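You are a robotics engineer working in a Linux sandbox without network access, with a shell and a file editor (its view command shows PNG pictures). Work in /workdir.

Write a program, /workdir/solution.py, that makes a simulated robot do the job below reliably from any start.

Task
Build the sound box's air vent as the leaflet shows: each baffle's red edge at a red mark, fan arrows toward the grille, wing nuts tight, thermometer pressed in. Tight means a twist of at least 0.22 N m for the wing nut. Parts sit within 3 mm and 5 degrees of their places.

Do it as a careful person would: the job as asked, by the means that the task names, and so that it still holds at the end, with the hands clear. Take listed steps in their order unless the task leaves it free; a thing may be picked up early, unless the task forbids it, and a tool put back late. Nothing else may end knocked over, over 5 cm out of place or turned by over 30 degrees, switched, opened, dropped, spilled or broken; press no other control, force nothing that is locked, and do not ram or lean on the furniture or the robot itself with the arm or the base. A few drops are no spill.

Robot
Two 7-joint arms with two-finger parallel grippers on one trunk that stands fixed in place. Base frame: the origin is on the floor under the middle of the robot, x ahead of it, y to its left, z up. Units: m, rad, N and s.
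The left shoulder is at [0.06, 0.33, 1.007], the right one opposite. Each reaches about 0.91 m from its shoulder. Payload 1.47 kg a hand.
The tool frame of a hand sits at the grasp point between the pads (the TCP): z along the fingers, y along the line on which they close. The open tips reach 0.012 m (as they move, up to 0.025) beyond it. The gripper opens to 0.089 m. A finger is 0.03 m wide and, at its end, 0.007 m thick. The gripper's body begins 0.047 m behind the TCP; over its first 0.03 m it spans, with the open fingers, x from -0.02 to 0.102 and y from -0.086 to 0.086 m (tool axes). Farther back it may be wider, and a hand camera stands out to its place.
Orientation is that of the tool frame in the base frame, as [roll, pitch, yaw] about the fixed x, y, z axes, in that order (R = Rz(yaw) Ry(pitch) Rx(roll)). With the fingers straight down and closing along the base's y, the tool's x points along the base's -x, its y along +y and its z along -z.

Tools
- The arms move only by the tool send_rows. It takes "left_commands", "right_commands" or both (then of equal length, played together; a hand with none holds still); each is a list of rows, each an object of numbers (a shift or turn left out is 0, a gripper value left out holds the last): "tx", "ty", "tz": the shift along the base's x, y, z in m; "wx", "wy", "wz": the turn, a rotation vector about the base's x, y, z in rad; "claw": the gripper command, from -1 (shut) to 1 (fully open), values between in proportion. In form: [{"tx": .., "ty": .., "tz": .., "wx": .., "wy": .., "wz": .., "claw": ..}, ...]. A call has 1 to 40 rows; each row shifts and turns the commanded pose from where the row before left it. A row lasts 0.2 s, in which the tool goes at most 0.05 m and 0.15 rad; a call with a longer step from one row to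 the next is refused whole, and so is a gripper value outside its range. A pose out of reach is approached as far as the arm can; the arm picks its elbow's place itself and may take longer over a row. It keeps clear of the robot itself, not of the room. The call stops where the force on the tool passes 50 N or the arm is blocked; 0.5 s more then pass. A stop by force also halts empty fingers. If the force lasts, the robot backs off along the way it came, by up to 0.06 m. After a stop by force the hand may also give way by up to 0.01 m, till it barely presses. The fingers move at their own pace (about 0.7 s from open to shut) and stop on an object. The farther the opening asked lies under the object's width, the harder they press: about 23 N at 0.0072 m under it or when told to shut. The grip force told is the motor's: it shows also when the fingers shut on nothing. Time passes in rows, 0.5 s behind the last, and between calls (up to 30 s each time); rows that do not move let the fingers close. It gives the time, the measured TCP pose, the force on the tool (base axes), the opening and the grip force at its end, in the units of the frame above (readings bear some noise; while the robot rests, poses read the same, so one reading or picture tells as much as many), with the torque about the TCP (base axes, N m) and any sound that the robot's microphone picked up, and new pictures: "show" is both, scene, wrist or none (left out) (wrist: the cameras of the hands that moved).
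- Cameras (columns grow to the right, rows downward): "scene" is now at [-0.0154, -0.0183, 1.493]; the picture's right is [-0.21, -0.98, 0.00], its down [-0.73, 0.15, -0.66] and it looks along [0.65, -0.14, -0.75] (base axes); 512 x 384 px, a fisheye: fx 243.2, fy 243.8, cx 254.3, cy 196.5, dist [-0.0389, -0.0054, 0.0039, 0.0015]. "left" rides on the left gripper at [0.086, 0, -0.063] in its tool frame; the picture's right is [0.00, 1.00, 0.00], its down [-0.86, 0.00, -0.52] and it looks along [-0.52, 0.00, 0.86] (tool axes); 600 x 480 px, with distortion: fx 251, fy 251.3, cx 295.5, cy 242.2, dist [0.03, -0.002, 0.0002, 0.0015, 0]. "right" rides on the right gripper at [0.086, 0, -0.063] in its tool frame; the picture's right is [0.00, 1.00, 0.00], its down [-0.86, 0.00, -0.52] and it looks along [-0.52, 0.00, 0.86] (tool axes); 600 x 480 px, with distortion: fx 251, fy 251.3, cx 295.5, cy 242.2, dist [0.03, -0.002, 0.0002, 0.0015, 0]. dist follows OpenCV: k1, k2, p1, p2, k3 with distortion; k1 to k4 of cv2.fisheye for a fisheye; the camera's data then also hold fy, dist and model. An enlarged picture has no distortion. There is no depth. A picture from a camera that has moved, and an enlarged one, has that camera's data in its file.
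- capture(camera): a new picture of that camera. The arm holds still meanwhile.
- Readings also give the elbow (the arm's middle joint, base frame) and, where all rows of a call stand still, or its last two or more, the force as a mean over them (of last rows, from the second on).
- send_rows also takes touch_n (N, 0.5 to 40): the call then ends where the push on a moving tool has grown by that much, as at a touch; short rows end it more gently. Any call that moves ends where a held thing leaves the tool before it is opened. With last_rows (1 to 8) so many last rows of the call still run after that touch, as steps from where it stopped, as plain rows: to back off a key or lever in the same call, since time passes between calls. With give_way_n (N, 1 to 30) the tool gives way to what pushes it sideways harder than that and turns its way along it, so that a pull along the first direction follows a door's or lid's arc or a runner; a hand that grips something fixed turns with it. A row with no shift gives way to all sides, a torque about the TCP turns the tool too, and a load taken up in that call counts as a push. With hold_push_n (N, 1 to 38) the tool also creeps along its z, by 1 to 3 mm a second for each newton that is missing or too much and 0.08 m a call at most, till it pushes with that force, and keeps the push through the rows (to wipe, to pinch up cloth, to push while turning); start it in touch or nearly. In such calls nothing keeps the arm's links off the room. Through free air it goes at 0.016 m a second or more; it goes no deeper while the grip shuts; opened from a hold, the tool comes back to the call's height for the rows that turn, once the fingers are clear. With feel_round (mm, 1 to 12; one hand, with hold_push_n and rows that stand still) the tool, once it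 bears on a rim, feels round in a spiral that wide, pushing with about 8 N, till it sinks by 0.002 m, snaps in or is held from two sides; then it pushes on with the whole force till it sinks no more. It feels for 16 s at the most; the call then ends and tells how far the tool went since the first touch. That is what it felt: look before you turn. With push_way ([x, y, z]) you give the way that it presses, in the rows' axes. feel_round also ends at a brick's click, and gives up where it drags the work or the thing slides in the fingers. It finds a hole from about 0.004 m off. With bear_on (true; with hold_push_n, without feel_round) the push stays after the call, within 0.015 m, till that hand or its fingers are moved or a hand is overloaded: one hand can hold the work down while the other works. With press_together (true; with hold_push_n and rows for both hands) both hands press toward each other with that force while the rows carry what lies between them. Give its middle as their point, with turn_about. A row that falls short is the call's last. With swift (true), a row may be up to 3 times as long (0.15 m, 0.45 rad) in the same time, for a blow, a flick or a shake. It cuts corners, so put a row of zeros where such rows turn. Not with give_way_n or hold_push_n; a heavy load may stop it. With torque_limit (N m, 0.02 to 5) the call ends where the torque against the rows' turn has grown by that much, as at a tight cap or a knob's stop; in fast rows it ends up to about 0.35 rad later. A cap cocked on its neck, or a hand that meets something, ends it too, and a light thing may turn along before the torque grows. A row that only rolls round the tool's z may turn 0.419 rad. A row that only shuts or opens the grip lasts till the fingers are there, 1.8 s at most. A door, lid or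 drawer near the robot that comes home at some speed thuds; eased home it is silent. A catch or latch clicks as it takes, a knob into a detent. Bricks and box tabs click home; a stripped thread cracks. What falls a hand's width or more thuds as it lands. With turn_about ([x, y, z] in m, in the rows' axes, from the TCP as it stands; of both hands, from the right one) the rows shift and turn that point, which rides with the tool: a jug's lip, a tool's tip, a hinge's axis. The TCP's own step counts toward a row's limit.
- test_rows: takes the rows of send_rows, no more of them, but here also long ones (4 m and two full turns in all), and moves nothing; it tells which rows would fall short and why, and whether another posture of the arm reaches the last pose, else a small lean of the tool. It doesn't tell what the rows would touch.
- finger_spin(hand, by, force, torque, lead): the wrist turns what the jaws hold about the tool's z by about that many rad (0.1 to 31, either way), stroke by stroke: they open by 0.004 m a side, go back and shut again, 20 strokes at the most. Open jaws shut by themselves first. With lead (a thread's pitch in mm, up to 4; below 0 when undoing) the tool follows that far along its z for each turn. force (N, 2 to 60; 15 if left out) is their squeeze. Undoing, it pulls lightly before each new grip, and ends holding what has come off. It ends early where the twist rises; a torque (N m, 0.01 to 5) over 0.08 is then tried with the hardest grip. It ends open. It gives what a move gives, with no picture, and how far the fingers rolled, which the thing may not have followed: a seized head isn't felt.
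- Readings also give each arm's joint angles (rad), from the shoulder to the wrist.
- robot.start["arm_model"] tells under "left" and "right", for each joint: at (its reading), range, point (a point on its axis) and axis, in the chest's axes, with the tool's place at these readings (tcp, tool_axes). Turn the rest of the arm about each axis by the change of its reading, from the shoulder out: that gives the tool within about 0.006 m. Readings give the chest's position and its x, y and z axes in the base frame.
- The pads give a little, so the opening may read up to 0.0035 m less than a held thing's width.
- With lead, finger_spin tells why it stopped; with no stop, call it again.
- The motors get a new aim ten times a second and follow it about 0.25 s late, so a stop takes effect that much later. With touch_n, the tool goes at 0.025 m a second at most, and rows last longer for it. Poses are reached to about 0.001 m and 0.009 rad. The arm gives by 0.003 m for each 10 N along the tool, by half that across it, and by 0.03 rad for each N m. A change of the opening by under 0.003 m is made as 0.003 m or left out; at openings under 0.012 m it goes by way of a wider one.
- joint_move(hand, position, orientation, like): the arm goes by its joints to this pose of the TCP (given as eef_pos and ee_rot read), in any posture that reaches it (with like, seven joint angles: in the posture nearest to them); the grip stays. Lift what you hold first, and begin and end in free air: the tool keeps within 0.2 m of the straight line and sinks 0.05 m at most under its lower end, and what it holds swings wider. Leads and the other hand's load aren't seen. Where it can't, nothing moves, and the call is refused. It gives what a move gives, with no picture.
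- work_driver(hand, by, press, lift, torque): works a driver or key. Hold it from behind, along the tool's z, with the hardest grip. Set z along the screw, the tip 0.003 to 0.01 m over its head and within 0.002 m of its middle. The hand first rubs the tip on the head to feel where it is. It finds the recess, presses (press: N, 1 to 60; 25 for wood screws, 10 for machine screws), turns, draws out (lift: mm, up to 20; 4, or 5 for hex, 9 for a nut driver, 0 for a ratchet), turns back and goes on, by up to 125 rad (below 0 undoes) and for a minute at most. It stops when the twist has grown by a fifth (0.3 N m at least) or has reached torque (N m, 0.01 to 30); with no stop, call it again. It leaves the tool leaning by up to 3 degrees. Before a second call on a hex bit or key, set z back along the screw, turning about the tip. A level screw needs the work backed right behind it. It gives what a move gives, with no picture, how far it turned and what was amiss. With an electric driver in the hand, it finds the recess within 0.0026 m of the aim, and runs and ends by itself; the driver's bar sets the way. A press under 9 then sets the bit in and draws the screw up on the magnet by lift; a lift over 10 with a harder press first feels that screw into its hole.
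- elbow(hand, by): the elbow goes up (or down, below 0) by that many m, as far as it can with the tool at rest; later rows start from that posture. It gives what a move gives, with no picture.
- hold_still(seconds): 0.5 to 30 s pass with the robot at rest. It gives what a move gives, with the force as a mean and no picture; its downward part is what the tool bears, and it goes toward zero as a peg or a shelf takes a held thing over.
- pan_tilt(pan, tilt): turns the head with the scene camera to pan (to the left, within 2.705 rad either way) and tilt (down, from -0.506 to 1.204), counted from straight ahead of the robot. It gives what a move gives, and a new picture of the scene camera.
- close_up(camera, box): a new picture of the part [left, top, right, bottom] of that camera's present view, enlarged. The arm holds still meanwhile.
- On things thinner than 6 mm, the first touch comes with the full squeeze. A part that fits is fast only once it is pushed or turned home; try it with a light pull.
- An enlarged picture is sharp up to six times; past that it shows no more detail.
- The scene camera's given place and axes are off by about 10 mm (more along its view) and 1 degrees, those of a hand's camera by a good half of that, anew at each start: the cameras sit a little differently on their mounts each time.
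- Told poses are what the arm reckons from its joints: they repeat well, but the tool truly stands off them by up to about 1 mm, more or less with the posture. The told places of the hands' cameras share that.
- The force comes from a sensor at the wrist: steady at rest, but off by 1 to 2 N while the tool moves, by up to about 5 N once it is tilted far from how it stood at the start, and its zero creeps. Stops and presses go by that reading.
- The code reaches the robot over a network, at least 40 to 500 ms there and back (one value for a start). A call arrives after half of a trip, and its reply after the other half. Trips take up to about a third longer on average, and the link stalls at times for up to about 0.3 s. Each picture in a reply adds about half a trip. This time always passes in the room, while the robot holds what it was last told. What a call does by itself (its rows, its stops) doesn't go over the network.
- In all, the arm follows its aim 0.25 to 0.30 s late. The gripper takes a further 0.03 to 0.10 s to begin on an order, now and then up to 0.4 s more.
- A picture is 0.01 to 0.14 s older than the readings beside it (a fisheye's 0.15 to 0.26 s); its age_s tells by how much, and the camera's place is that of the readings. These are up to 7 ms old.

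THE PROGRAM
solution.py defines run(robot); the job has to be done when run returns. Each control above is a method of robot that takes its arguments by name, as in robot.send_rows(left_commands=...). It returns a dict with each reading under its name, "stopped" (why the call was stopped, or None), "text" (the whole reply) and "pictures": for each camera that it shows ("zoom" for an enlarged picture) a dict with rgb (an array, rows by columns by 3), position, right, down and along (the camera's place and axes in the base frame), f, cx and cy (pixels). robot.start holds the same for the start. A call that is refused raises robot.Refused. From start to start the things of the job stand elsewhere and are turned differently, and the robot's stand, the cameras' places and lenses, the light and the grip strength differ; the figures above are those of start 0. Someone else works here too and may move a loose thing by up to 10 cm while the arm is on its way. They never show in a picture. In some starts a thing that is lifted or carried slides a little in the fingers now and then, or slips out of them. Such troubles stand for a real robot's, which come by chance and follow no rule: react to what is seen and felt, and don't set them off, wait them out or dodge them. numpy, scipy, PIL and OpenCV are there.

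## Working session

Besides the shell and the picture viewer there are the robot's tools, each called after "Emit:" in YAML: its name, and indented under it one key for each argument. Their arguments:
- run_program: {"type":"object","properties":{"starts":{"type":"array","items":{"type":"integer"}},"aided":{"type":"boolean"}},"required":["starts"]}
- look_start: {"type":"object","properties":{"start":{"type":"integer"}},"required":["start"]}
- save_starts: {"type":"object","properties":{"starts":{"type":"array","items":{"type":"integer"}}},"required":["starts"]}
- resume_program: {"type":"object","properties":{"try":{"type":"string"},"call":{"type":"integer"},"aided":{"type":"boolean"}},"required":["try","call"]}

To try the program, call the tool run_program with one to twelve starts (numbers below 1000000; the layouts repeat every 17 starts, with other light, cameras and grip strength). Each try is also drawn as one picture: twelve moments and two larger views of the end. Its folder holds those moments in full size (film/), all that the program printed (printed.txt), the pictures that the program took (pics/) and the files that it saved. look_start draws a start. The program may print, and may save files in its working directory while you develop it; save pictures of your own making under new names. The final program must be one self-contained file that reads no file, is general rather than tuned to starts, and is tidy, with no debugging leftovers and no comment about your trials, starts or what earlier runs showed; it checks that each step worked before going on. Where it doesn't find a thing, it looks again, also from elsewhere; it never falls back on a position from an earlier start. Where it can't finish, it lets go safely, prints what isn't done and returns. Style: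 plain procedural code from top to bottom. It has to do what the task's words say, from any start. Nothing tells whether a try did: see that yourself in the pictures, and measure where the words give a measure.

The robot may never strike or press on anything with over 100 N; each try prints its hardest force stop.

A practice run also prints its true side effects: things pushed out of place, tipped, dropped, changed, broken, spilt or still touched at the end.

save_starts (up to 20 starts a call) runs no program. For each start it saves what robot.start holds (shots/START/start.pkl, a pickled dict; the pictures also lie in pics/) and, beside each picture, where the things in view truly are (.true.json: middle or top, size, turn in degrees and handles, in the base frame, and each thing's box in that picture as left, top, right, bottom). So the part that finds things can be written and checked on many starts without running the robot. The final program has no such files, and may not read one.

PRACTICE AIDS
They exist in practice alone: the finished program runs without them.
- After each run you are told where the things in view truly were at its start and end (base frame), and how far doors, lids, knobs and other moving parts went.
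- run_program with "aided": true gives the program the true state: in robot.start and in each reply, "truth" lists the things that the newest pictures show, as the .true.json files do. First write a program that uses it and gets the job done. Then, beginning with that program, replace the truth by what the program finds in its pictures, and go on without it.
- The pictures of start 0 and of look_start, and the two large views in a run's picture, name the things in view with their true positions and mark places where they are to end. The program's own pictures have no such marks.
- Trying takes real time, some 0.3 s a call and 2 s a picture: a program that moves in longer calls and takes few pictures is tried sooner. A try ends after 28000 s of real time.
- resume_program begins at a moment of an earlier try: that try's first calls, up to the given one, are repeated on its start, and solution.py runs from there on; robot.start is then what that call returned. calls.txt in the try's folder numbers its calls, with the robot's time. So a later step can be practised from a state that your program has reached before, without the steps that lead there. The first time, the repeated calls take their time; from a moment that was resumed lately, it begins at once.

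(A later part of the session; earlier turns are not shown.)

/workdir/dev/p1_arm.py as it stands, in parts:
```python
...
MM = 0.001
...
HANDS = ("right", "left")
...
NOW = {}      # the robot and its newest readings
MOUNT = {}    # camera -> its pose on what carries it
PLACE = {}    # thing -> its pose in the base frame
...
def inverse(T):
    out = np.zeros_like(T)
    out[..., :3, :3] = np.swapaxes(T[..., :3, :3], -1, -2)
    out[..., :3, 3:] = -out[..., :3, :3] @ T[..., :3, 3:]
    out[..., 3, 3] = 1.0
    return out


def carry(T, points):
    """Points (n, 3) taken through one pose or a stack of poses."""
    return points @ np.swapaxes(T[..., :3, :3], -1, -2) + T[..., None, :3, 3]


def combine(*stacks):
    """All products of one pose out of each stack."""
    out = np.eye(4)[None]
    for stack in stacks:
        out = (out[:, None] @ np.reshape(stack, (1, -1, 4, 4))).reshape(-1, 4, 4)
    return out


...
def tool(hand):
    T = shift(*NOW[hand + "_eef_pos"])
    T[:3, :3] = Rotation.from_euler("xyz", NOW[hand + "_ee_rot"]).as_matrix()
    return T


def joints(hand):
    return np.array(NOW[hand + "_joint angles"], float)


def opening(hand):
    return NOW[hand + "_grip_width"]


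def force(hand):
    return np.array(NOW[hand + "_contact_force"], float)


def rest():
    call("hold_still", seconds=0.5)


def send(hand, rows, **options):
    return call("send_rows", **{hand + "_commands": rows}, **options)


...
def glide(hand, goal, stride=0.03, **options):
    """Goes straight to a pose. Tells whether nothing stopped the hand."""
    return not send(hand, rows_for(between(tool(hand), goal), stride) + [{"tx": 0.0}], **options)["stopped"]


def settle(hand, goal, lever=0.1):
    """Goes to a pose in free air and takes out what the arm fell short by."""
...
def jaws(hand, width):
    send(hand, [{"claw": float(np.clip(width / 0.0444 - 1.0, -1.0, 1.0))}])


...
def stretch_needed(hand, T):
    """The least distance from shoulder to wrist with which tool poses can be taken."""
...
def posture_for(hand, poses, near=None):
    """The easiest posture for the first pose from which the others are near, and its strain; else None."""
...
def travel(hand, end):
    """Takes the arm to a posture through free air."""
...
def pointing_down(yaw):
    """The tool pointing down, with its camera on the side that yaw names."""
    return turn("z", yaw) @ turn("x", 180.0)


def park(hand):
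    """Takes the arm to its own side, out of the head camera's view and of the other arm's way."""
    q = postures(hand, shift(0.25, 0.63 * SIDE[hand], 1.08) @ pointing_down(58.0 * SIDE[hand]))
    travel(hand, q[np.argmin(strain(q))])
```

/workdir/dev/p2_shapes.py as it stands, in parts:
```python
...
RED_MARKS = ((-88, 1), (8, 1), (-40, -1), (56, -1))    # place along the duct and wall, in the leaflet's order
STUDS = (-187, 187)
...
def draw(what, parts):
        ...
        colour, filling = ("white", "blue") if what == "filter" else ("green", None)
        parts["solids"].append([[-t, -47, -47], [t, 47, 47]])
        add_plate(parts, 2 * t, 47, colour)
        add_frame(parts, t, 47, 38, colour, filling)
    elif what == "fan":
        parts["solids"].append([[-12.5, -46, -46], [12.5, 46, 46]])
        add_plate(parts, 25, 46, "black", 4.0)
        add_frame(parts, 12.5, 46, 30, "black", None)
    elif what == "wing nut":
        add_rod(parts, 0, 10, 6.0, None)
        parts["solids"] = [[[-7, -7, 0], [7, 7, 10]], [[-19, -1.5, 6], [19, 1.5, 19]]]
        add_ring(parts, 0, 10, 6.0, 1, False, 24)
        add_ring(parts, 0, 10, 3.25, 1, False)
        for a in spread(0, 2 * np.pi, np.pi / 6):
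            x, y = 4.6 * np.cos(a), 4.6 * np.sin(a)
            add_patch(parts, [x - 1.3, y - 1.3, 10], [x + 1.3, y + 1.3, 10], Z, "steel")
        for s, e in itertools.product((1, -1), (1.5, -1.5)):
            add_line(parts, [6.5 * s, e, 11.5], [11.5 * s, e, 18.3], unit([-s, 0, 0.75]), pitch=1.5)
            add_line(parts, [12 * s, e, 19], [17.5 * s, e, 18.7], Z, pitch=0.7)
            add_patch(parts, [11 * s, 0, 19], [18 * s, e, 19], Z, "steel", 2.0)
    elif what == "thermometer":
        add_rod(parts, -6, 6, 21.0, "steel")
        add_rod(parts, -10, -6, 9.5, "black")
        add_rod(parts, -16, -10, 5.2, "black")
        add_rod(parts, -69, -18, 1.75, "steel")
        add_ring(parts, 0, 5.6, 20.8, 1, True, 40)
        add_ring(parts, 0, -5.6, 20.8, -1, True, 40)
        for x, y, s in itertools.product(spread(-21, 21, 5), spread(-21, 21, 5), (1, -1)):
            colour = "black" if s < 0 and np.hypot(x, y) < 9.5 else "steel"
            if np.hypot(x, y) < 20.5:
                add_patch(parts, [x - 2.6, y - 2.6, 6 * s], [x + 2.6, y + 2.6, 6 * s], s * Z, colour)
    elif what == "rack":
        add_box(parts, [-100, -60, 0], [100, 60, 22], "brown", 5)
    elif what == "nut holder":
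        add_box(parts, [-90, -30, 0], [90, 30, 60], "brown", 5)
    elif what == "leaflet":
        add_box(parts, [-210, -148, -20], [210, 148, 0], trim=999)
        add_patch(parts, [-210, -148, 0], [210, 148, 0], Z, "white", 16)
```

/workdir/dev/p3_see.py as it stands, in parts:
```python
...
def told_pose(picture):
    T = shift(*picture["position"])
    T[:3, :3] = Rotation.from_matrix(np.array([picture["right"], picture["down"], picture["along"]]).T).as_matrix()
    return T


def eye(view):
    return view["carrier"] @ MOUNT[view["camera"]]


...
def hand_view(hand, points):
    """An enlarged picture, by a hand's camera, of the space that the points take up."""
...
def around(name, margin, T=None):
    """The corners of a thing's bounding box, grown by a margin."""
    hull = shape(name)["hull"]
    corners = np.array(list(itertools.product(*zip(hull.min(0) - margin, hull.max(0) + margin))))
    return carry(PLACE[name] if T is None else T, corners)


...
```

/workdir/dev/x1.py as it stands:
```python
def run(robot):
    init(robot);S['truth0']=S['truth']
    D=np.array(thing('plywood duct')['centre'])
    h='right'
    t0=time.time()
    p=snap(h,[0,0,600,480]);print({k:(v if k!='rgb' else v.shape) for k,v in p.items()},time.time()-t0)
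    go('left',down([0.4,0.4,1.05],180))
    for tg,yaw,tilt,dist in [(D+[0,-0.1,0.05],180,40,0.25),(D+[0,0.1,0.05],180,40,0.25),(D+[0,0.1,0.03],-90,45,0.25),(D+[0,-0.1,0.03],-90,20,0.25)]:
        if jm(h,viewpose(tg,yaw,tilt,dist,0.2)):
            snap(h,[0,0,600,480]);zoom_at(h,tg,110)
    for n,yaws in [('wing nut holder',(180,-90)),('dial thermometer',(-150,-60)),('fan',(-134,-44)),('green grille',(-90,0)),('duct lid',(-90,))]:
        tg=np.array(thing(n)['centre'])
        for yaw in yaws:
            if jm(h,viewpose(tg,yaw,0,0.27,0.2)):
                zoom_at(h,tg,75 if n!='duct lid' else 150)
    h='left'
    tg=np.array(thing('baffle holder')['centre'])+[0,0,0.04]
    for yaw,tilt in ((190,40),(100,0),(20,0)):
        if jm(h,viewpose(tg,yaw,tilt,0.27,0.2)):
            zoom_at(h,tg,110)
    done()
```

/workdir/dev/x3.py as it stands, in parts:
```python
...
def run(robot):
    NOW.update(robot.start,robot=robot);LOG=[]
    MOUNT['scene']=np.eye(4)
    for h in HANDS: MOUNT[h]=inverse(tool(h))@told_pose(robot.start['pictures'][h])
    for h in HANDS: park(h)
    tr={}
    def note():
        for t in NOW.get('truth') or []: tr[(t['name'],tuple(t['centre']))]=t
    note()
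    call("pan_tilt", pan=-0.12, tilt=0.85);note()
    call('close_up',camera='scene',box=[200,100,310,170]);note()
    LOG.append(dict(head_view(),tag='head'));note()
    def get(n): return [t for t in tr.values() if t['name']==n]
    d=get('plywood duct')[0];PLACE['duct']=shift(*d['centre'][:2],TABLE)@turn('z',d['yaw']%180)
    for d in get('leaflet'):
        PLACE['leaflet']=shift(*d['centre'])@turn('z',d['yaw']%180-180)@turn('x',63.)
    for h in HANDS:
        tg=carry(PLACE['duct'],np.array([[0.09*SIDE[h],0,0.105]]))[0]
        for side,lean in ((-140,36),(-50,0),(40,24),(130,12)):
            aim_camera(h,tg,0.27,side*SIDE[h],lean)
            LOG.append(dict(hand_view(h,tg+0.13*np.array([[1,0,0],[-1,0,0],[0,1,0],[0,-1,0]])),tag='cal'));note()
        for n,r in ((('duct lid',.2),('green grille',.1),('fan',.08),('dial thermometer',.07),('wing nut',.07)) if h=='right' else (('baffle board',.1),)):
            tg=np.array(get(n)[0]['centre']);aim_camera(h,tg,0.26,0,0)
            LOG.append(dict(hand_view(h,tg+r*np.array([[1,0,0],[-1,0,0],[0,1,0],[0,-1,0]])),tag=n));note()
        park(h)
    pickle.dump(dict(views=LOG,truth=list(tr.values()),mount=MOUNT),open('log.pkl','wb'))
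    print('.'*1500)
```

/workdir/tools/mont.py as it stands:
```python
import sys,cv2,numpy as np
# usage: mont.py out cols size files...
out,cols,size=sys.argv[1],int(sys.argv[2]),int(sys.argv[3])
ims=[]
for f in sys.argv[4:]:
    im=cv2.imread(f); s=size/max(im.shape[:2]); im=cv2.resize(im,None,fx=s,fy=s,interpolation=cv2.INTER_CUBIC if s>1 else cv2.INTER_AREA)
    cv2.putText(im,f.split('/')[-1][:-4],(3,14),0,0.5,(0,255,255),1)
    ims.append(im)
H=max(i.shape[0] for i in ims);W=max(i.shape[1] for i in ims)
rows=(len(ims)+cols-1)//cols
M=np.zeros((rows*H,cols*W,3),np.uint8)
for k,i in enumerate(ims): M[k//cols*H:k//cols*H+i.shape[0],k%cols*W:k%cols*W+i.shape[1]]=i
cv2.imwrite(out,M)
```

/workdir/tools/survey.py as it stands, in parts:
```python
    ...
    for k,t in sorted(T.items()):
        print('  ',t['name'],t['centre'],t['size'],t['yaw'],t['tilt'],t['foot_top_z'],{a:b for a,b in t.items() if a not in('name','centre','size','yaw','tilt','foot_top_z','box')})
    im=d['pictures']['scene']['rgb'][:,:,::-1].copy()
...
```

View /workdir/pics/m.png

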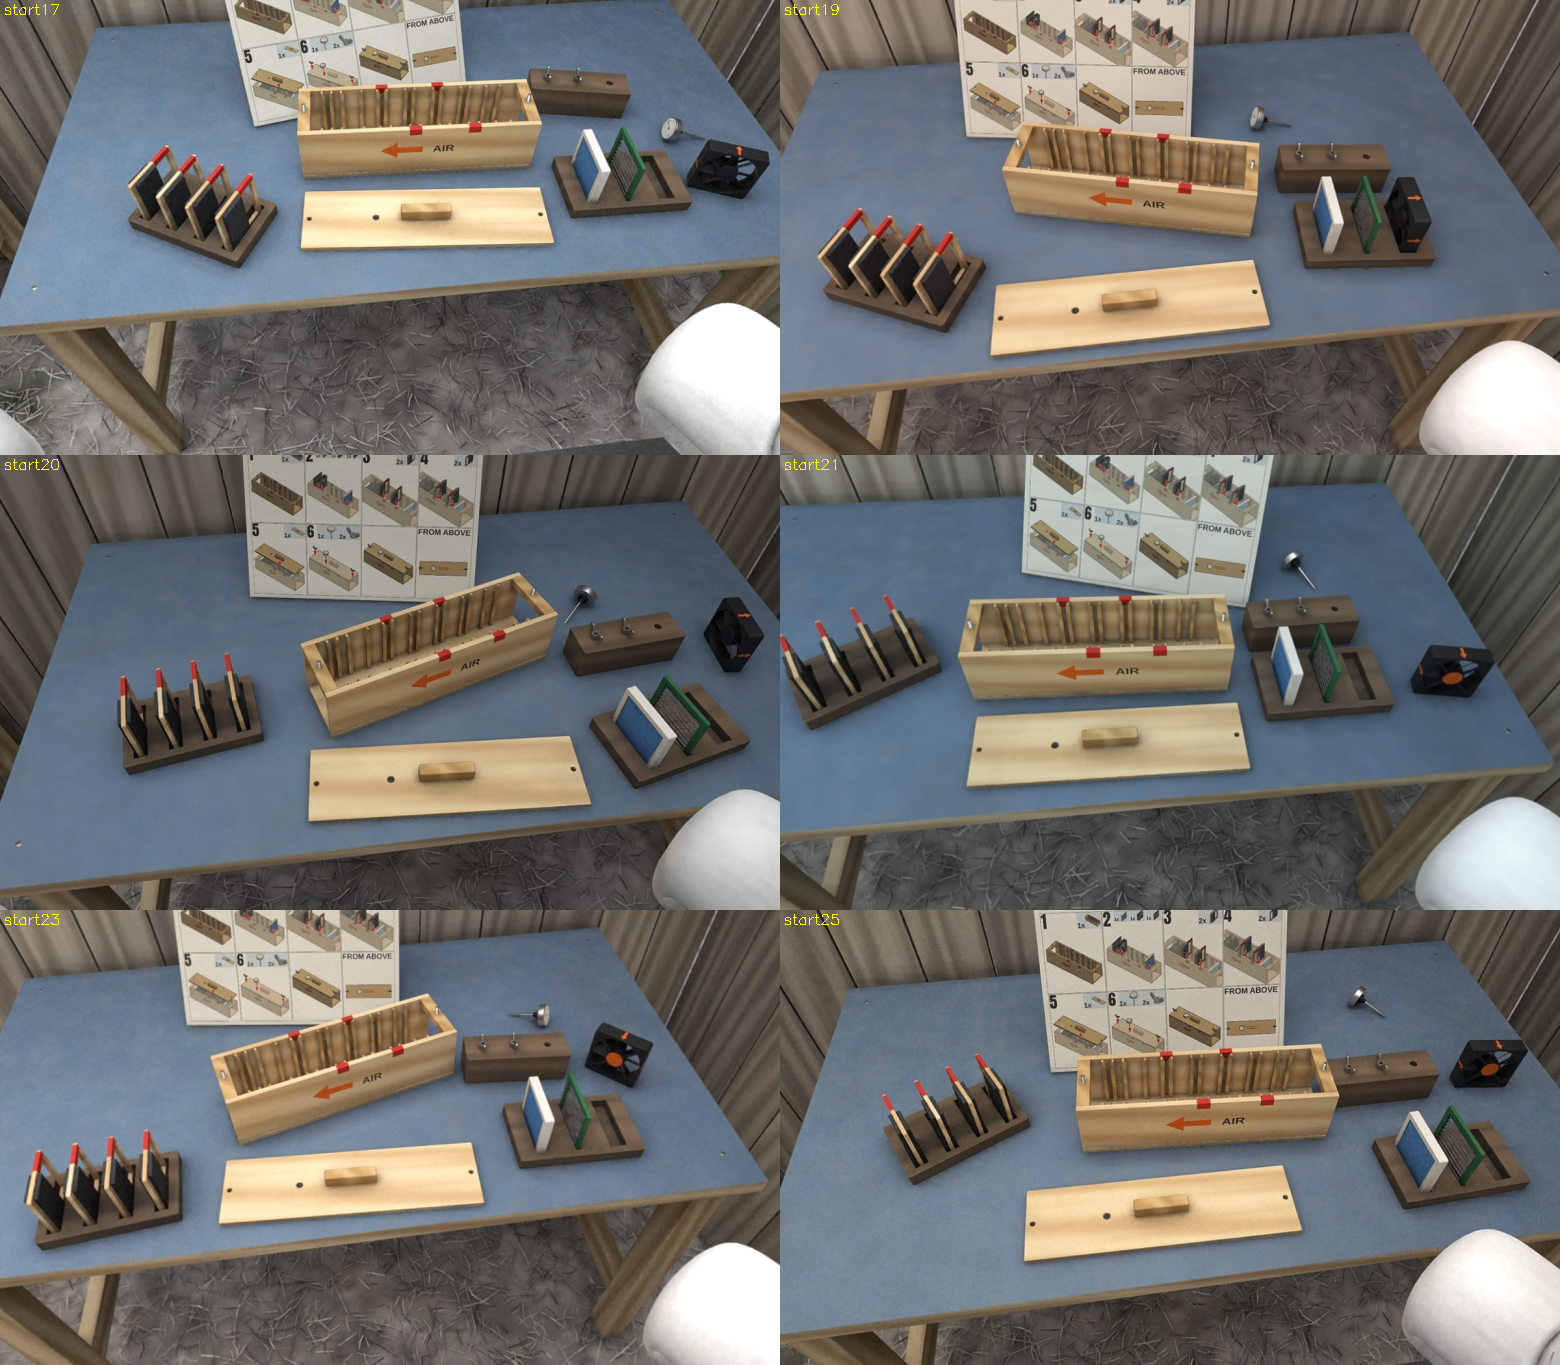

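```bash
cd /workdir && cat > tools/lay.py <<'E'
import json,pickle,glob,numpy as np
def load_src(*files):
    G={}
    exec(compile(''.join(open('/workdir/dev/'+f).read() for f in files),'sol','exec'),G)
    return G
def truths(s):
    T={}
    def add(t):
        for k in T:
            if k[0]==t['name'] and np.linalg.norm(np.subtract(k[1],t['centre']))<0.01: return
        T[(t['name'],tuple(t['centre']))]=t
    for c in ['scene','right','left']:
        for t in json.load(open(f'/workdir/shots/{s}/pics/000_{c}.true.json'))['things']: add(t)
    return list(T.values())
def places(G,tr):
    shift,turn,TABLE=G['shift'],G['turn'],G['TABLE'];P={}
    def get(n): return [t for t in tr if t['name']==n]
    for d in get('plywood duct'): P['duct']=shift(*d['centre'][:2],TABLE)@turn('z',d['yaw']%180)
    for d in get('duct lid'): P['lid']=shift(*d['centre'][:2],d['foot_top_z'][0])@turn('z',d['yaw']%180)
    for i,d in enumerate(sorted(get('baffle board'),key=lambda t:t['centre'][1])): P['baffle %d'%(i+1)]=shift(*d['centre'])@turn('z',d['yaw'])
    for n,m in (('dust filter','filter'),('green grille','grille'),('fan','fan')):
        for d in get(n): P[m]=shift(*d['centre'])@turn('z',d['yaw']+180)
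    for n,m in (('baffle holder','rack 1'),('fan holder','rack 2'),('wing nut holder','nut holder')):
        for d in get(n): P[m]=shift(*d['centre'][:2],TABLE)@turn('z',d['yaw'])
    if 'rack 2' not in P and 'grille' in P: P['rack 2']=P['grille']@turn('z',180)@shift(.005,0,-.051)
    for i,d in enumerate(sorted(get('wing nut'),key=lambda t:-t['centre'][1])): P['wing nut %d'%(i+1)]=shift(*d['centre'][:2],d['foot_top_z'][0])@turn('z',d['yaw'])
    if 'nut holder' not in P and 'wing nut 1' in P: P['nut holder']=P['wing nut 1']@turn('z',-90)@shift(.06,0,-.06)
    if 'nut holder' in P:
        for i,x in enumerate((-.06,-.005)): P.setdefault('wing nut %d'%(i+1),P['nut holder']@shift(x,0,.06)@turn('z',90))
    for d in get('dial thermometer'):
        P['thermometer']=shift(*d['centre'])@turn('z',d['yaw'])@turn('x',d['tilt'])@shift(z=.033)
    for d in get('leaflet'): P['leaflet']=shift(*d['centre'])@turn('z',d['yaw']%180-180)@turn('x',63.)
    if 'leaflet' not in P and 'duct' in P: P['leaflet']=shift(P['duct'][0,3]+.23,P['duct'][1,3]+.05,.863)@turn('z',-90)@turn('x',63.)
    return P
E
cat > tools/reach.py <<'E'
import sys,time;sys.path.insert(0,'tools')
from lay import *
G=load_src('p1_arm.py','p2_shapes.py','p3_see.py');globals().update({k:v for k,v in G.items() if not k.startswith('__')})
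tilts=np.arange(-70,71,5.)
for s in range(17):
    PLACE.clear();PLACE.update(places(G,truths(s)));D=PLACE['duct'];out=[]
    jobs=[(['filter'],-136,(0,180)),(['fan'],108,(0,)),(['grille'],149,(0,180))]+[(['baffle %d'%i for i in (1,2,3,4)],x,(0 if w>0 else 180,)) for x,w in RED_MARKS]
    for names,x,yaws in jobs:
        o=[]
        for n in names:
            if n not in PLACE: continue
            best=(9,)
            g=combine(shift(0,0,.035),turn('x',tilts),pointing_down(90.),shift(z=-.006))
            for h in HANDS:
                for yw in yaws:
                    goal=D@shift(x*MM,0,.056)@turn('z',yw)
                    st=np.max([stretch_needed(h,shift(z=z)@T@g) for T,z in ((PLACE[n],0),(PLACE[n],.045),(goal,0),(goal,.105))],0)
                    c=np.maximum(st,.63)+1e-5*abs(tilts);i=c.argmin()
                    if c[i]<best[0]: best=(c[i],h[0],tilts[i],st[i])
            o.append('%s%d%s'%(best[1],best[2],'' if best[3]<.64 else '!%d'%(best[3]*1e3)))
        out.append(','.join(o))
    print(s,np.round(D[:2,3],2),' | '.join(out))
    st=lambda h,p:'%d'%(1e3*stretch_needed(h,shift(*p)@pointing_down(0.)))
    print('      studs',[[st(h,carry(D,np.array([[x*MM,0,.155]]))[0]) for h in HANDS] for x in STUDS],'nuts',[st('right',PLACE[n][:3,3]+[0,0,.045]) for n in PLACE if 'wing' in n],'th',[st('right',PLACE[n][:3,3]+[0,0,.02]) for n in PLACE if 'thermo' in n])
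E
OMP_NUM_THREADS=1 python tools/reach.py
```

```text
0 [ 0.69 -0.14] r0 | r-10 | r-10 | r0,r10!645,l-45!652,l-40!661 | r0,l-30,l-30,l-30 | r0,r35,l40,l40 | r0,l20,l20,l20
      studs [['565', '842'], ['678', '637']] nuts ['665', '662'] th ['602']
1 [ 0.58 -0.1 ] r0 | r0 | r0 | r0,r0,r10,l-20 | r0,r0,l0,l0 | r0,r0,r10,l10 | r0,r0,l0,l0
      studs [['473', '744'], ['599', '503']] nuts ['493', '504'] th ['459']
2 [ 0.64 -0.04] r0 | r-20 | r-30 | l-10,l-10,l-10,l-10 | l-5,l-5,l-5,l-5 | l5,l5,l5,l5 | l0,l0,l0,l0
      studs [['491', '703'], ['724', '593']] nuts ['520', '521'] th ['669']
3 [ 0.6  -0.14] r0 | r0 | r0 | r0,r10,r20,r25!647 | r0,r10,l-15,l-15 | r0,r10,r20,r35 | r0,l0,l0,l0
      studs [['536', '818'], ['542', '505']] nuts ['467', '483'] th ['605']
4 [0.6  0.01] r0 | r-10 | r-20 | l0,l0,l0,l0 | l0,l0,l0,l0 | l0,l0,l0,l0 | l0,l0,l0,l0
      studs [['490', '669'], ['694', '504']] nuts ['513', '510'] th ['676']
5 [ 0.7 -0. ] r-5 | r-20 | r-25 | l-30,l-30!643,l-25!643,l-25!652 | l-10,l-10,l-10,l-10 | l20,l20,l20,l20 | l5,l5,l5,l5
      studs [['626', '783'], ['725', '559']] nuts ['589', '582'] th ['719']
6 [ 0.71 -0.01] r-10 | r-15 | r-20 | l-45,l-45,l-45,l-45 | l-15,l-15,l-15,l-15 | r25,l25,l25,l25 | l5,l5,l5,l5
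      studs [['647', '803'], ['712', '553']] nuts ['579', '572'] th ['686']
7 [ 0.62 -0.14] r0 | r0 | r-5 | r0,r5,r10,r15 | r0,r5,r10,r15 | r0,r5,r10,r15 | r0,r5,r10,l10
      studs [['459', '763'], ['646', '602']] nuts ['464', '480'] th ['501']
8 [ 0.59 -0.16] r0 | r0 | r0 | r20,r25,r30,l-35 | l-10,l-10,l-10,l-10 | r20,l20,l20,l20 | l5,l5,l5,l5
      studs [['457', '785'], ['585', '559']] nuts ['485', '495'] th ['726']
9 [0.72 0.01] r-5 | r-30 | r-40 | l-15!664,l-15!664,l-15!666,l-15!677 | l-10,l-10,l-10!644,l-5!651 | l20,l20,l20,l20 | l10,l10,l10,l10
      studs [['621', '769'], ['771', '597']] nuts ['624', '617'] th ['631']
10 [ 0.56 -0.05] r0 | r0 | r0 | r5,l-10,l-10,l-10 | l0,l0,l0,l0 | l0,l0,l0,l0 | l0,l0,l0,l0
      studs [['497', '720'], ['575', '432']] nuts ['416', '420'] th ['578']
11 [ 0.63 -0.06] r0 | r0 | r-5 | r0,l-30,l-30,l-30 | r0,l-5,l-5,l-5 | r0,l15,l15,l15 | r0,l0,l0,l0
      studs [['555', '771'], ['635', '511']] nuts ['512', '514'] th ['645']
12 [ 0.63 -0.06] r0 | r-5 | r-10 | l-20,l-20,l-20,l-20 | l-5,l-5,l-5,l-5 | l10,l10,l10,l10 | l0,l0,l0,l0
      studs [['509', '738'], ['673', '548']] nuts ['536', '556'] th ['636']
13 [ 0.63 -0.16] r0 | r0 | r0 | r15,r20,r25,l-40 | r15,l-20,l-20,l-20 | r15,r20,r25,l30 | r15,l15,l15,l15
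      studs [['501', '813'], ['622', '598']] nuts ['536', '550'] th ['585']
14 [ 0.64 -0.04] r0 | r-15 | r-25 | l-15,l-15,l-15,l-15 | l-5,l-5,l-5,l-5 | l10,l10,l10,l10 | l0,l0,l0,l0
      studs [['495', '714'], ['711', '583']] nuts ['561', '559'] th ['675']
15 [ 0.6  -0.11] r0 | r0 | r0 | r0,r10,l-35,l-35 | r0,l-5,l-5,l-5 | r0,r10,l20,l20 | r0,l0,l0,l0
      studs [['517', '782'], ['584', '505']] nuts ['461', '471'] th ['689']
16 [ 0.59 -0.14] r0 | r0 | r0 | r0,r0,l-30,l-30 | r0,r0,l-5,l-5 | r0,r0,l20,l20 | r0,r0,l0,l0
      studs [['476', '779'], ['578', '526']] nuts ['465', '474'] th ['602']
```

```bash
cd /workdir && python - <<'E'
import pickle,numpy as np
c,F=pickle.load(open('tools/cams5.pkl','rb'))
for f in F: print(f[:3,3],np.degrees(np.arctan2(f[1,0],f[0,0])))
E
cat > dev/x_log.py <<'E'
import pickle,os,time as _time
_LOGF=[]
def log(*a):
    if not _LOGF: _LOGF.append(open('log.txt','a'))
    print('[%s %.0f]'%(NOW.get('_n'),NOW.get('time',0)),*a,file=_LOGF[0],flush=True)
def fmt(T): return '(%.1f %.1f %.1f | %.1f %.1f %.1f)'%(*(T[:3,3]*1e3),*Rotation.from_matrix(T[:3,:3]).as_euler('xyz',degrees=True))
_call=call
def call(control,**a):
    NOW['_n']=NOW.get('_n',0)+1
    r=_call(control,**a)
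    h=a.get('hand') or ('left' if 'left_commands' in a else 'right' if 'right_commands' in a else None) or NOW.get('_h','right');NOW['_h']=h
    if control!='close_up':
        log(control,h,{k:v for k,v in a.items() if k not in('left_commands','right_commands','hand','position','orientation','like')} or '',fmt(tool(h)),'F',force(h).tolist(),'M',NOW[h+'_wrist_torque'],'w %.1f'%(opening(h)*1e3),'g',NOW[h+'_grasp_force'],'STOP '+str(r['stopped']) if r['stopped'] else '',r.get('sound') or '')
        if NOW.get('_v'): log('    TEXT',r['text'].split('time:')[0],[k for k in r if k not in NOW['robot'].start])
    return r
E
cat > dev/x4.py <<'E'
def go(h,*poses):
    travel(h,posture_for(h,list(poses),joints(h))[0]);settle(h,poses[0])
def run(robot):
    NOW.update(robot.start,robot=robot)
    MOUNT['scene']=np.eye(4)
    for h in HANDS: MOUNT[h]=inverse(tool(h))@told_pose(robot.start['pictures'][h])
    D=PLACE['duct']=shift(.5808,-.0948,TABLE)@turn('z',92.9)
    F=pickle.load(open('/workdir/tools/cams5.pkl','rb'))[1];D=PLACE['duct']=F[0];L=PLACE['lid']=F[1]
    h='right';park('left');NOW['_v']=1
    g=shift(z=.013+.025)@pointing_down(180.)
    go(h,shift(z=.06)@L@g,L@g);jaws(h,.04);settle(h,L@g);jaws(h,0)
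    glide(h,shift(z=.15)@L@g);rest()
    goal=D@shift(z=.105)
    settle(h,shift(z=.045)@goal@g);settle(h,shift(z=.02)@goal@g)
    call('capture',camera=h)
    glide(h,shift(z=-.003)@goal@g,stride=.003,touch_n=5);rest();call('capture',camera=h)
    jaws(h,.04);glide(h,shift(z=.06)@tool(h));PLACE['lid']=goal
    N=shift(.624,-.345,.79)@turn('z',8.)
    g=shift(z=.011+.024)@pointing_down(0.)
    go(h,shift(z=.06)@N@g,N@g);jaws(h,.02);settle(h,N@g);hand_view(h,around('wing nut',.02,N));jaws(h,0);hand_view(h,around('wing nut',.02,N))
    glide(h,shift(z=.09)@N@g);rest();hand_view(h,around('wing nut',.02,tool(h)@inverse(g)))
    S=D@shift(-.187,0,.12)@turn('z',-90.)
    settle(h,shift(z=.03)@S@g);settle(h,shift(z=.005)@S@g);hand_view(h,around('wing nut',.02,tool(h)@inverse(g)))
    glide(h,shift(z=-.006)@S@g,stride=.001,touch_n=3);rest();hand_view(h,around('wing nut',.02,tool(h)@inverse(g)))
    send(h,[{'tx':0.}]*4,hold_push_n=8,feel_round=3);rest();hand_view(h,around('wing nut',.02,tool(h)@inverse(g)))
    for k in range(3):
        call('finger_spin',hand=h,by=12,lead=1.0,torque=.3);rest();hand_view(h,around('wing nut',.02,tool(h)@inverse(g)))
    glide(h,shift(z=.06)@tool(h));hand_view(h,around('wing nut',.02,S))
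E
cat dev/p1_arm.py dev/p2_shapes.py dev/p3_see.py dev/x_log.py dev/x4.py > solution.py
```

```text
[ 0.58085591 -0.09464129  0.72999984] 92.91435542918533
[ 0.35161977 -0.09368504  0.72999984] 89.42818671173004
```

Emit:
run_program:
  starts: [1]
  aided: true

```text
start 1: the program ran to its end; ended at 261 s after 74 calls; force stops 0; side effects: none; picture: runs/008_start1/film.png
truly, at the start (base frame, m): plywood duct middle [0.581, -0.095, 0.79], turned -87.0 degrees; green grille middle [0.408, -0.412, 0.781], turned -89.0 degrees; fan middle [0.357, -0.592, 0.776], turned 136.0 degrees; baffle board middle [0.447, 0.319, 0.781], turned -78.0 degrees; baffle board middle [0.458, 0.271, 0.781], turned -78.0 degrees; baffle board middle [0.468, 0.222, 0.781], turned -78.0 degrees; baffle board middle [0.479, 0.173, 0.781], turned -78.0 degrees; dust filter middle [0.407, -0.352, 0.781], turned -89.0 degrees; duct lid middle [0.352, -0.094, 0.746], turned -91.0 degrees; wing nut middle [0.624, -0.345, 0.799], turned 8.0 degrees; wing nut middle [0.631, -0.399, 0.799], turned 8.0 degrees; dial thermometer middle [0.525, -0.541, 0.742], turned 26.0 degrees; baffle holder middle [0.463, 0.246, 0.741], turned -78.0 degrees; fan holder middle [0.408, -0.417, 0.741], turned -89.0 degrees; wing nut holder middle [0.632, -0.404, 0.762], turned -82.0 degrees
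truly, at the end (base frame, m): plywood duct middle [0.583, -0.094, 0.79], turned -87.0 degrees; green grille middle [0.408, -0.412, 0.781], turned -89.0 degrees; fan middle [0.357, -0.592, 0.776], turned 136.0 degrees; baffle board middle [0.447, 0.319, 0.781], turned -78.0 degrees; baffle board middle [0.458, 0.271, 0.781], turned -78.0 degrees; baffle board middle [0.468, 0.222, 0.781], turned -78.0 degrees; baffle board middle [0.479, 0.173, 0.781], turned -78.0 degrees; dust filter middle [0.407, -0.352, 0.781], turned -89.0 degrees; duct lid middle [0.584, -0.094, 0.851], turned -87.0 degrees; wing nut middle [0.592, -0.281, 0.859], turned -76.0 degrees; wing nut middle [0.631, -0.399, 0.799], turned 8.0 degrees; dial thermometer middle [0.525, -0.541, 0.742], turned 26.0 degrees; wing nut holder middle [0.632, -0.404, 0.762], turned -82.0 degrees; leaflet middle [0.826, -0.129, 0.863], turned -82.0 degrees; fan holder middle [0.408, -0.417, 0.741], turned -89.0 degrees
```

```bash
cd /workdir && grep -v "TEXT  \[" runs/008_start1/log.txt | cut -c1-420 | tail -n +22 | grep -v "^    TEXT Done" | tail -75; ls runs/008_start1/pics; python tools/mont.py pics/m.png 4 400 $(ls runs/008_start1/pics/*.png | tail -12)
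```

```text
[22 34] send_rows right  (581.4 -94.6 893.1 | 180.0 0.0 -87.1) F [0.0, 0.3, -2.5] M [-0.04, 0.0, 0.0] w 18.0 g 27.9  
[23 36] send_rows right  (581.5 -94.7 893.3 | -179.9 0.0 -87.1) F [0.0, 0.2, -2.5] M [-0.03, 0.0, 0.0] w 18.0 g 28.2  
[24 36] send_rows right  (580.5 -94.3 892.6 | -179.9 0.0 -87.1) F [-0.1, -0.1, -2.5] M [0.01, -0.02, 0.0] w 18.0 g 28.4  
[25 38] send_rows right  (580.3 -94.6 893.4 | -180.0 0.0 -87.1) F [0.2, 0.3, -2.5] M [-0.05, 0.02, 0.0] w 18.0 g 28.3  
[26 38] capture right {'camera': 'right'} (580.3 -94.6 893.4 | -180.0 0.0 -87.1) F [0.2, 0.3, -2.5] M [-0.05, 0.02, 0.0] w 18.0 g 28.3  
[26 38]     TEXT taken ['taken']
[27 40] send_rows right {'touch_n': 5} (581.6 -94.8 872.9 | -180.0 0.0 -87.1) F [0.0, 0.3, -2.1] M [-0.05, 0.0, -0.01] w 18.0 g 28.3 STOP stopped in row 9 (right hand): the force on the tool changed by as much as was asked; the commanded pose now lies on the row's line, as far along as the tool got 
[28 42] hold_still right {'seconds': 0.5} (581.7 -94.7 873.0 | -179.9 0.0 -87.1) F [-0.1, 0.1, -2.6] M [-0.02, -0.02, 0.0] w 18.0 g 27.8  
[29 42] capture right {'camera': 'right'} (581.7 -94.7 873.0 | -179.9 0.0 -87.1) F [-0.1, 0.1, -2.6] M [-0.02, -0.02, 0.0] w 18.0 g 27.8  
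[29 42]     TEXT taken ['taken']
[30 43] send_rows right  (581.8 -94.7 873.2 | -179.9 0.0 -87.1) F [-0.2, 0.0, 0.1] M [0.0, -0.04, 0.0] w 39.6 g 0.2  
[31 44] send_rows right  (581.6 -94.9 932.6 | -179.9 0.0 -87.1) F [0.1, -0.3, -0.3] M [0.04, 0.02, 0.0] w 39.6 g 0.0  
[32 46] joint_move right  (581.5 -94.8 992.2 | -179.9 0.0 -87.1) F [0.0, 0.0, -0.6] M [-0.01, 0.01, 0.0] w 39.6 g 0.0  
[33 49] joint_move right  (623.6 -345.3 885.6 | 179.9 0.1 8.0) F [0.0, 0.2, -0.3] M [-0.02, 0.01, 0.0] w 39.6 g 0.1  
[34 50] hold_still right {'seconds': 0.5} (623.8 -345.0 885.5 | 179.9 0.2 8.0) F [-0.1, 0.1, -0.2] M [-0.02, -0.02, 0.0] w 39.6 g 0.1  
[35 51] send_rows right  (623.9 -345.0 884.4 | -179.7 0.0 8.0) F [-0.1, 0.0, -0.3] M [0.0, -0.02, 0.0] w 39.6 g 0.1  
[36 52] send_rows right  (624.6 -345.5 885.6 | 179.7 -0.3 8.0) F [0.1, 0.0, -0.2] M [0.0, 0.02, 0.0] w 39.6 g 0.1  
[37 53] send_rows right  (623.9 -344.9 884.7 | 179.9 0.1 8.0) F [0.3, -0.2, 0.0] M [0.03, 0.04, 0.0] w 39.6 g 0.0  
[38 54] send_rows right  (623.9 -344.0 884.6 | 179.9 0.1 8.0) F [0.2, 0.3, 0.0] M [-0.04, 0.03, 0.0] w 19.6 g 0.1  
[39 55] send_rows right  (624.0 -345.4 825.0 | -179.7 -0.2 7.9) F [0.3, -0.3, -0.2] M [0.06, 0.04, 0.0] w 19.6 g 0.0  
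[40 56] send_rows right  (624.0 -345.5 825.1 | 179.8 0.0 7.9) F [0.1, -0.1, -0.2] M [0.02, 0.02, 0.0] w 19.6 g 0.1  
[41 57] send_rows right  (624.0 -344.2 825.2 | 179.8 0.0 8.0) F [0.0, -0.4, -0.2] M [0.05, 0.0, 0.0] w 19.6 g 0.0  
[42 58] send_rows right  (623.7 -345.3 824.9 | -179.5 0.3 7.9) F [0.2, -0.1, 0.1] M [0.01, 0.03, 0.0] w 19.6 g 0.0  
[44 60] send_rows right  (623.7 -345.4 824.9 | -179.5 0.3 7.9) F [0.2, -0.1, -0.1] M [0.02, 0.04, 0.0] w 3.2 g 25.8  
[46 62] send_rows right  (624.1 -345.4 914.4 | 179.8 0.0 8.0) F [0.1, 0.2, -0.2] M [-0.02, 0.01, 0.0] w 3.2 g 25.7  
[47 63] hold_still right {'seconds': 0.5} (624.1 -345.2 914.2 | 179.8 0.0 8.0) F [0.2, -0.1, -0.2] M [0.03, 0.03, 0.0] w 3.2 g 25.3  
[49 65] send_rows right  (590.0 -281.3 915.7 | 179.9 0.0 3.1) F [0.2, 0.0, -0.3] M [0.01, 0.03, 0.0] w 3.2 g 25.3  
[50 66] send_rows right  (591.4 -281.8 914.5 | 179.9 0.0 3.1) F [0.1, 0.0, -0.4] M [0.01, 0.01, 0.0] w 3.2 g 25.2  
[51 67] send_rows right  (589.7 -280.9 915.5 | -179.7 -0.2 2.6) F [0.1, -0.5, -0.6] M [0.08, 0.01, 0.0] w 3.2 g 25.7  
[52 68] send_rows right  (590.9 -281.1 914.5 | 179.9 0.0 3.2) F [0.2, -0.3, -0.6] M [0.06, 0.02, 0.0] w 3.2 g 25.2  
[53 69] send_rows right  (589.4 -281.4 889.9 | 179.9 0.0 2.7) F [0.1, 0.0, -0.2] M [0.0, 0.02, 0.0] w 3.2 g 25.7  
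[54 70] send_rows right  (590.9 -282.0 890.1 | 179.9 0.0 2.6) F [-0.3, 0.1, -0.4] M [-0.01, -0.05, 0.0] w 3.2 g 24.8  
[55 71] send_rows right  (591.3 -281.0 890.2 | 179.9 0.0 3.2) F [-0.2, -0.1, -0.4] M [0.02, -0.02, 0.0] w 3.2 g 25.1  
[56 72] send_rows right  (589.6 -281.9 889.9 | -179.7 -0.2 3.1) F [-0.1, 0.0, -0.3] M [0.01, -0.01, 0.0] w 3.2 g 25.2  
[58 75] send_rows right {'touch_n': 3} (589.8 -281.8 884.1 | 179.9 0.1 2.7) F [-0.1, 0.2, -0.1] M [-0.04, 0.04, 0.01] w 3.2 g 25.0 STOP stopped in row 9 (right hand): the force on the tool changed by as much as was asked; the commanded pose now lies on the row's line, as far along as the tool got 
[59 76] hold_still right {'seconds': 0.5} (589.8 -281.8 884.1 | 179.8 0.1 2.6) F [-0.9, -2.4, 0.3] M [-0.03, 0.05, 0.02] w 3.2 g 25.3  
[61 93] send_rows right {'hold_push_n': 8, 'feel_round': 3} (592.0 -280.4 883.8 | -179.9 -0.2 1.7) F [-4.1, 0.2, 7.5] M [-0.01, -0.14, 0.03] w 3.2 g 25.3  
[62 94] hold_still right {'seconds': 0.5} (592.0 -280.4 883.7 | -179.8 -0.2 1.7) F [-4.0, 0.2, 7.2] M [0.0, -0.09, 0.02] w 3.2 g 24.6  
[64 133] finger_spin right {'by': 12, 'lead': 1.0, 'torque': 0.3} (592.4 -280.8 883.3 | 179.9 0.8 -144.8) F [0.1, 0.4, -0.3] M [-0.06, 0.01, 0.0] w 12.8 g 0.0  
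[65 134] hold_still right {'seconds': 0.5} (592.4 -280.8 883.4 | 179.9 0.8 -144.8) F [-0.1, 0.4, -0.4] M [-0.06, -0.02, 0.0] w 12.8 g 0.1  
[67 188] finger_spin right {'by': 12, 'lead': 1.0, 'torque': 0.3} (591.9 -281.2 883.5 | -179.9 0.5 -112.7) F [-0.2, 0.3, -0.1] M [-0.05, -0.03, 0.0] w 12.8 g 0.1  
[68 190] hold_still right {'seconds': 0.5} (591.9 -281.2 883.5 | -179.9 0.5 -112.7) F [0.1, 0.1, 0.0] M [-0.02, 0.02, 0.0] w 12.8 g 0.1  
[70 258] finger_spin right {'by': 12, 'lead': 1.0, 'torque': 0.3} (592.1 -280.2 883.2 | -179.2 0.3 -76.1) F [0.0, 0.3, 0.0] M [-0.04, 0.0, 0.0] w 12.8 g 0.1  
[71 259] hold_still right {'seconds': 0.5} (592.1 -280.2 883.3 | -179.2 0.3 -76.1) F [0.3, 0.0, 0.0] M [0.01, 0.05, 0.01] w 12.8 g 0.0  
[73 260] send_rows right  (592.0 -280.3 943.2 | -179.5 0.4 -76.1) F [-0.1, 0.1, -0.3] M [-0.02, -0.01, 0.0] w 12.8 g 0.0  
000_left.json
000_left.png
000_right.json
000_right.png
000_scene.json
000_scene.png
032_right.json
032_right.png
036_right.json
036_right.png
052_zoom.json
052_zoom.png
055_zoom.json
055_zoom.png
058_zoom.json
058_zoom.png
069_zoom.json
069_zoom.png
072_zoom.json
072_zoom.png
076_zoom.json
076_zoom.png
080_zoom.json
080_zoom.png
084_zoom.json
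084_zoom.png
088_zoom.json
088_zoom.png
090_zoom.json
090_zoom.png
```

View /workdir/pics/m.png

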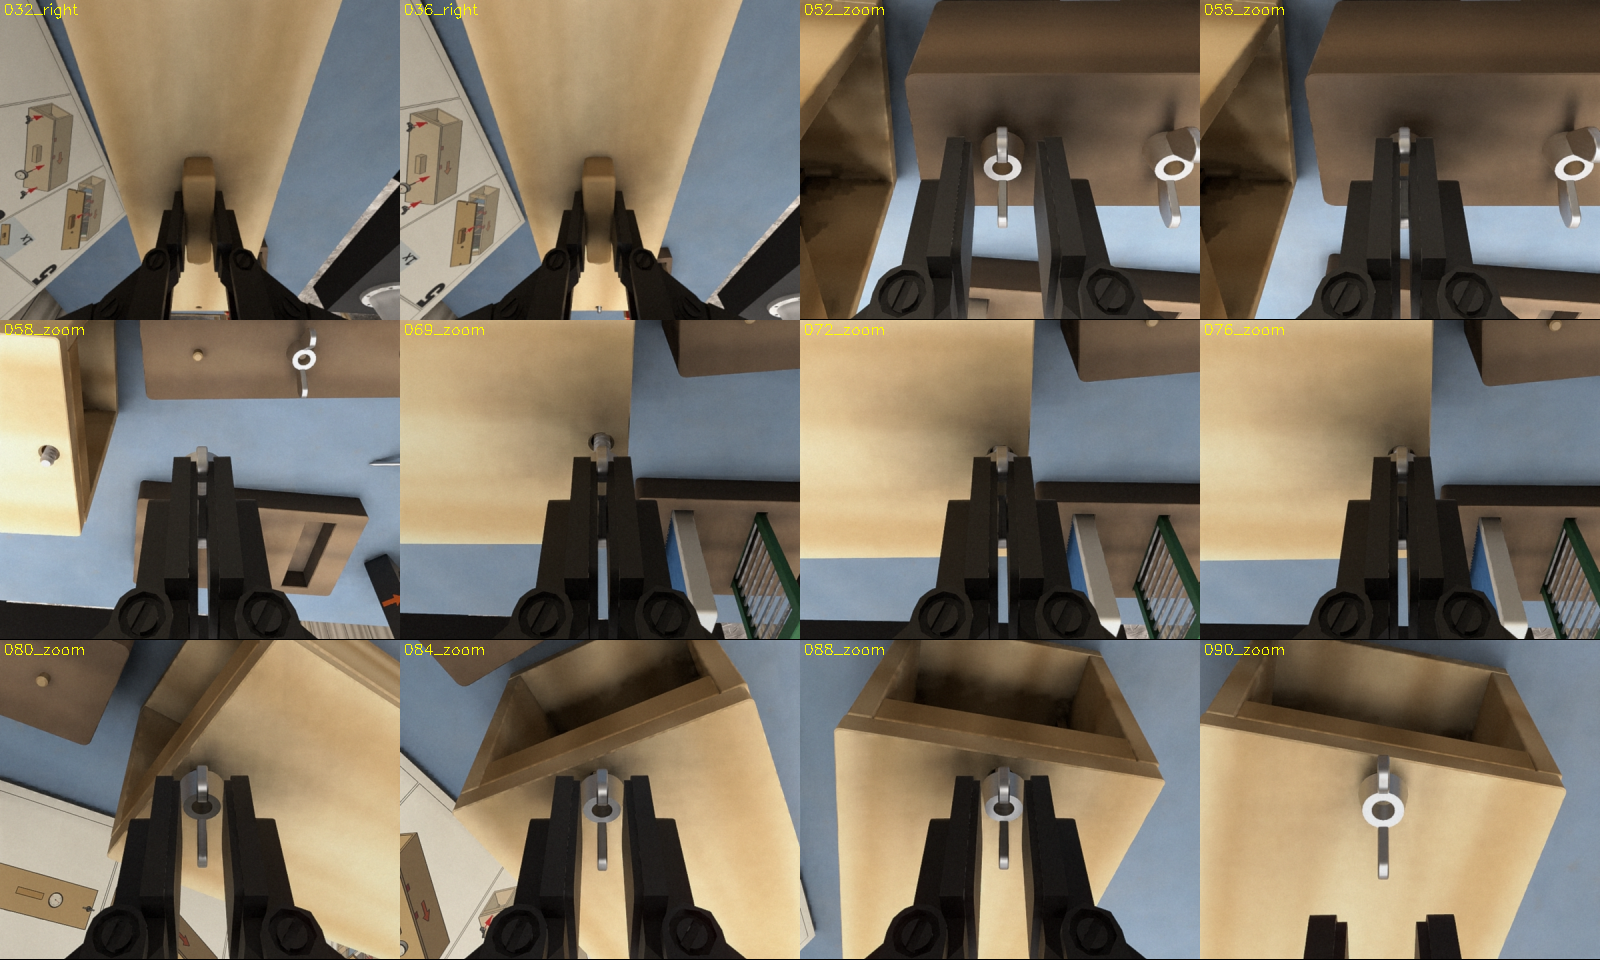

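```bash
cd /workdir && grep -A1 -E "^\[(27|61|64) " runs/008_start1/log.txt | grep TEXT | cut -c1-600; tail -8 runs/008_start1/calls.txt | cut -c1-200
sed -i "s/r\['text'\].split('time:')\[0\],/' | '.join(l for l in r['text'].split('\\\\n') if not l.startswith(('left_','right_','chest','head','time'))),/" dev/x_log.py
cat > dev/x5.py <<'E'
def go(h,*poses):
    travel(h,posture_for(h,list(poses),joints(h))[0])
def run(robot):
    NOW.update(robot.start,robot=robot)
    h='right';NOW['_v']=1
    r=call('capture',camera=h);robot.start['pictures']=r['pictures']
    MOUNT[h]=inverse(tool(h))@told_pose(r['pictures'][h])
    jaws(h,.048);log(NOW['text']);log(joints(h))
    def roll(a,dz=0): 
        n=int(np.ceil(abs(a)/.41));return [dict(wz=a/n,tz=dz/n)]*n
    send(h,roll(np.radians(76+70)));log(joints(h))
    send(h,roll(np.radians(34)));log(joints(h))
    N=tool(h)@shift(z=.035)@turn('x',180.)
    for k in range(16):
        jaws(h,0)
        r=send(h,roll(-np.pi,-.0005),torque_limit=.12)
        if k%3==0 or r['stopped']: hand_view(h,around('wing nut',.02,N));log([t for t in NOW['truth'] if t['name']=='wing nut'])
        if r['stopped']: break
        send(h,[{'claw':.08}]+roll(np.pi))
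    for lim in (.1,.1,.1,.1,.15,.2):
        send(h,[dict(wz=-.03)]*30,torque_limit=lim);rest()
    jaws(h,.03);hand_view(h,around('wing nut',.02,N))
    send(h,[dict(tz=.03)]*2)
    NOW['_v']=0
    for k in range(4): send(h,[dict(tz=0.)])
    for k in range(6): send(h,[dict(tz=0.001)])
    for k in range(6): send(h,[dict(tx=0.0003)])
    for k in range(6): send(h,[dict(tz=0.02*(-1)**k)])
    for k in range(6): send(h,[dict(tz=0.002*(-1)**k)]*10,touch_n=5)
E
cat dev/p1_arm.py dev/p2_shapes.py dev/p3_see.py dev/x_log.py dev/x5.py > solution.py
```

```text
[27 40]     TEXT  ["right joints allow a turn about the tool's z of", 'stopped in row 9 (right hand)']
[61 93]     TEXT  ['left_mean force', 'right_mean force', "right joints allow a turn about the tool's z of", 'the right tool went since the first touch']
[64 133]     TEXT  ['left_mean force', 'right_mean force', 'fingers rolled', 'strokes']
67 188.4 s finger_spin
68 189.5 s hold_still
69 189.6 s close_up
70 257.6 s finger_spin
71 258.7 s hold_still
72 258.8 s close_up
73 260.3 s send_rows
74 260.4 s close_up
```

Emit:
resume_program:
  try: "008_start1"
  call: 71
  aided: true

```text
start 1: the program ran to its end; ended at 385 s after 84 calls; force stops 0; side effects: none; picture: runs/009_start1/film.png
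truly, at the start (base frame, m): plywood duct middle [0.581, -0.095, 0.79], turned -87.0 degrees; green grille middle [0.408, -0.412, 0.781], turned -89.0 degrees; fan middle [0.357, -0.592, 0.776], turned 136.0 degrees; baffle board middle [0.447, 0.319, 0.781], turned -78.0 degrees; baffle board middle [0.458, 0.271, 0.781], turned -78.0 degrees; baffle board middle [0.468, 0.222, 0.781], turned -78.0 degrees; baffle board middle [0.479, 0.173, 0.781], turned -78.0 degrees; dust filter middle [0.407, -0.352, 0.781], turned -89.0 degrees; duct lid middle [0.352, -0.094, 0.746], turned -91.0 degrees; wing nut middle [0.624, -0.345, 0.799], turned 8.0 degrees; wing nut middle [0.631, -0.399, 0.799], turned 8.0 degrees; dial thermometer middle [0.525, -0.541, 0.742], turned 26.0 degrees; baffle holder middle [0.463, 0.246, 0.741], turned -78.0 degrees; fan holder middle [0.408, -0.417, 0.741], turned -89.0 degrees; wing nut holder middle [0.632, -0.404, 0.762], turned -82.0 degrees
truly, at the end (base frame, m): plywood duct middle [0.583, -0.094, 0.79], turned -87.0 degrees; green grille middle [0.408, -0.412, 0.781], turned -89.0 degrees; fan middle [0.357, -0.592, 0.776], turned 136.0 degrees; baffle board middle [0.447, 0.319, 0.781], turned -78.0 degrees; baffle board middle [0.458, 0.271, 0.781], turned -78.0 degrees; baffle board middle [0.468, 0.222, 0.781], turned -78.0 degrees; baffle board middle [0.479, 0.173, 0.781], turned -78.0 degrees; dust filter middle [0.407, -0.352, 0.781], turned -89.0 degrees; duct lid middle [0.584, -0.094, 0.851], turned -87.0 degrees; wing nut middle [0.592, -0.28, 0.853], turned 172.0 degrees; wing nut middle [0.631, -0.399, 0.799], turned 8.0 degrees; dial thermometer middle [0.525, -0.541, 0.742], turned 26.0 degrees; wing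 nut holder middle [0.632, -0.404, 0.762], turned -82.0 degrees; leaflet middle [0.826, -0.129, 0.863], turned -82.0 degrees; fan holder middle [0.408, -0.417, 0.741], turned -89.0 degrees
```

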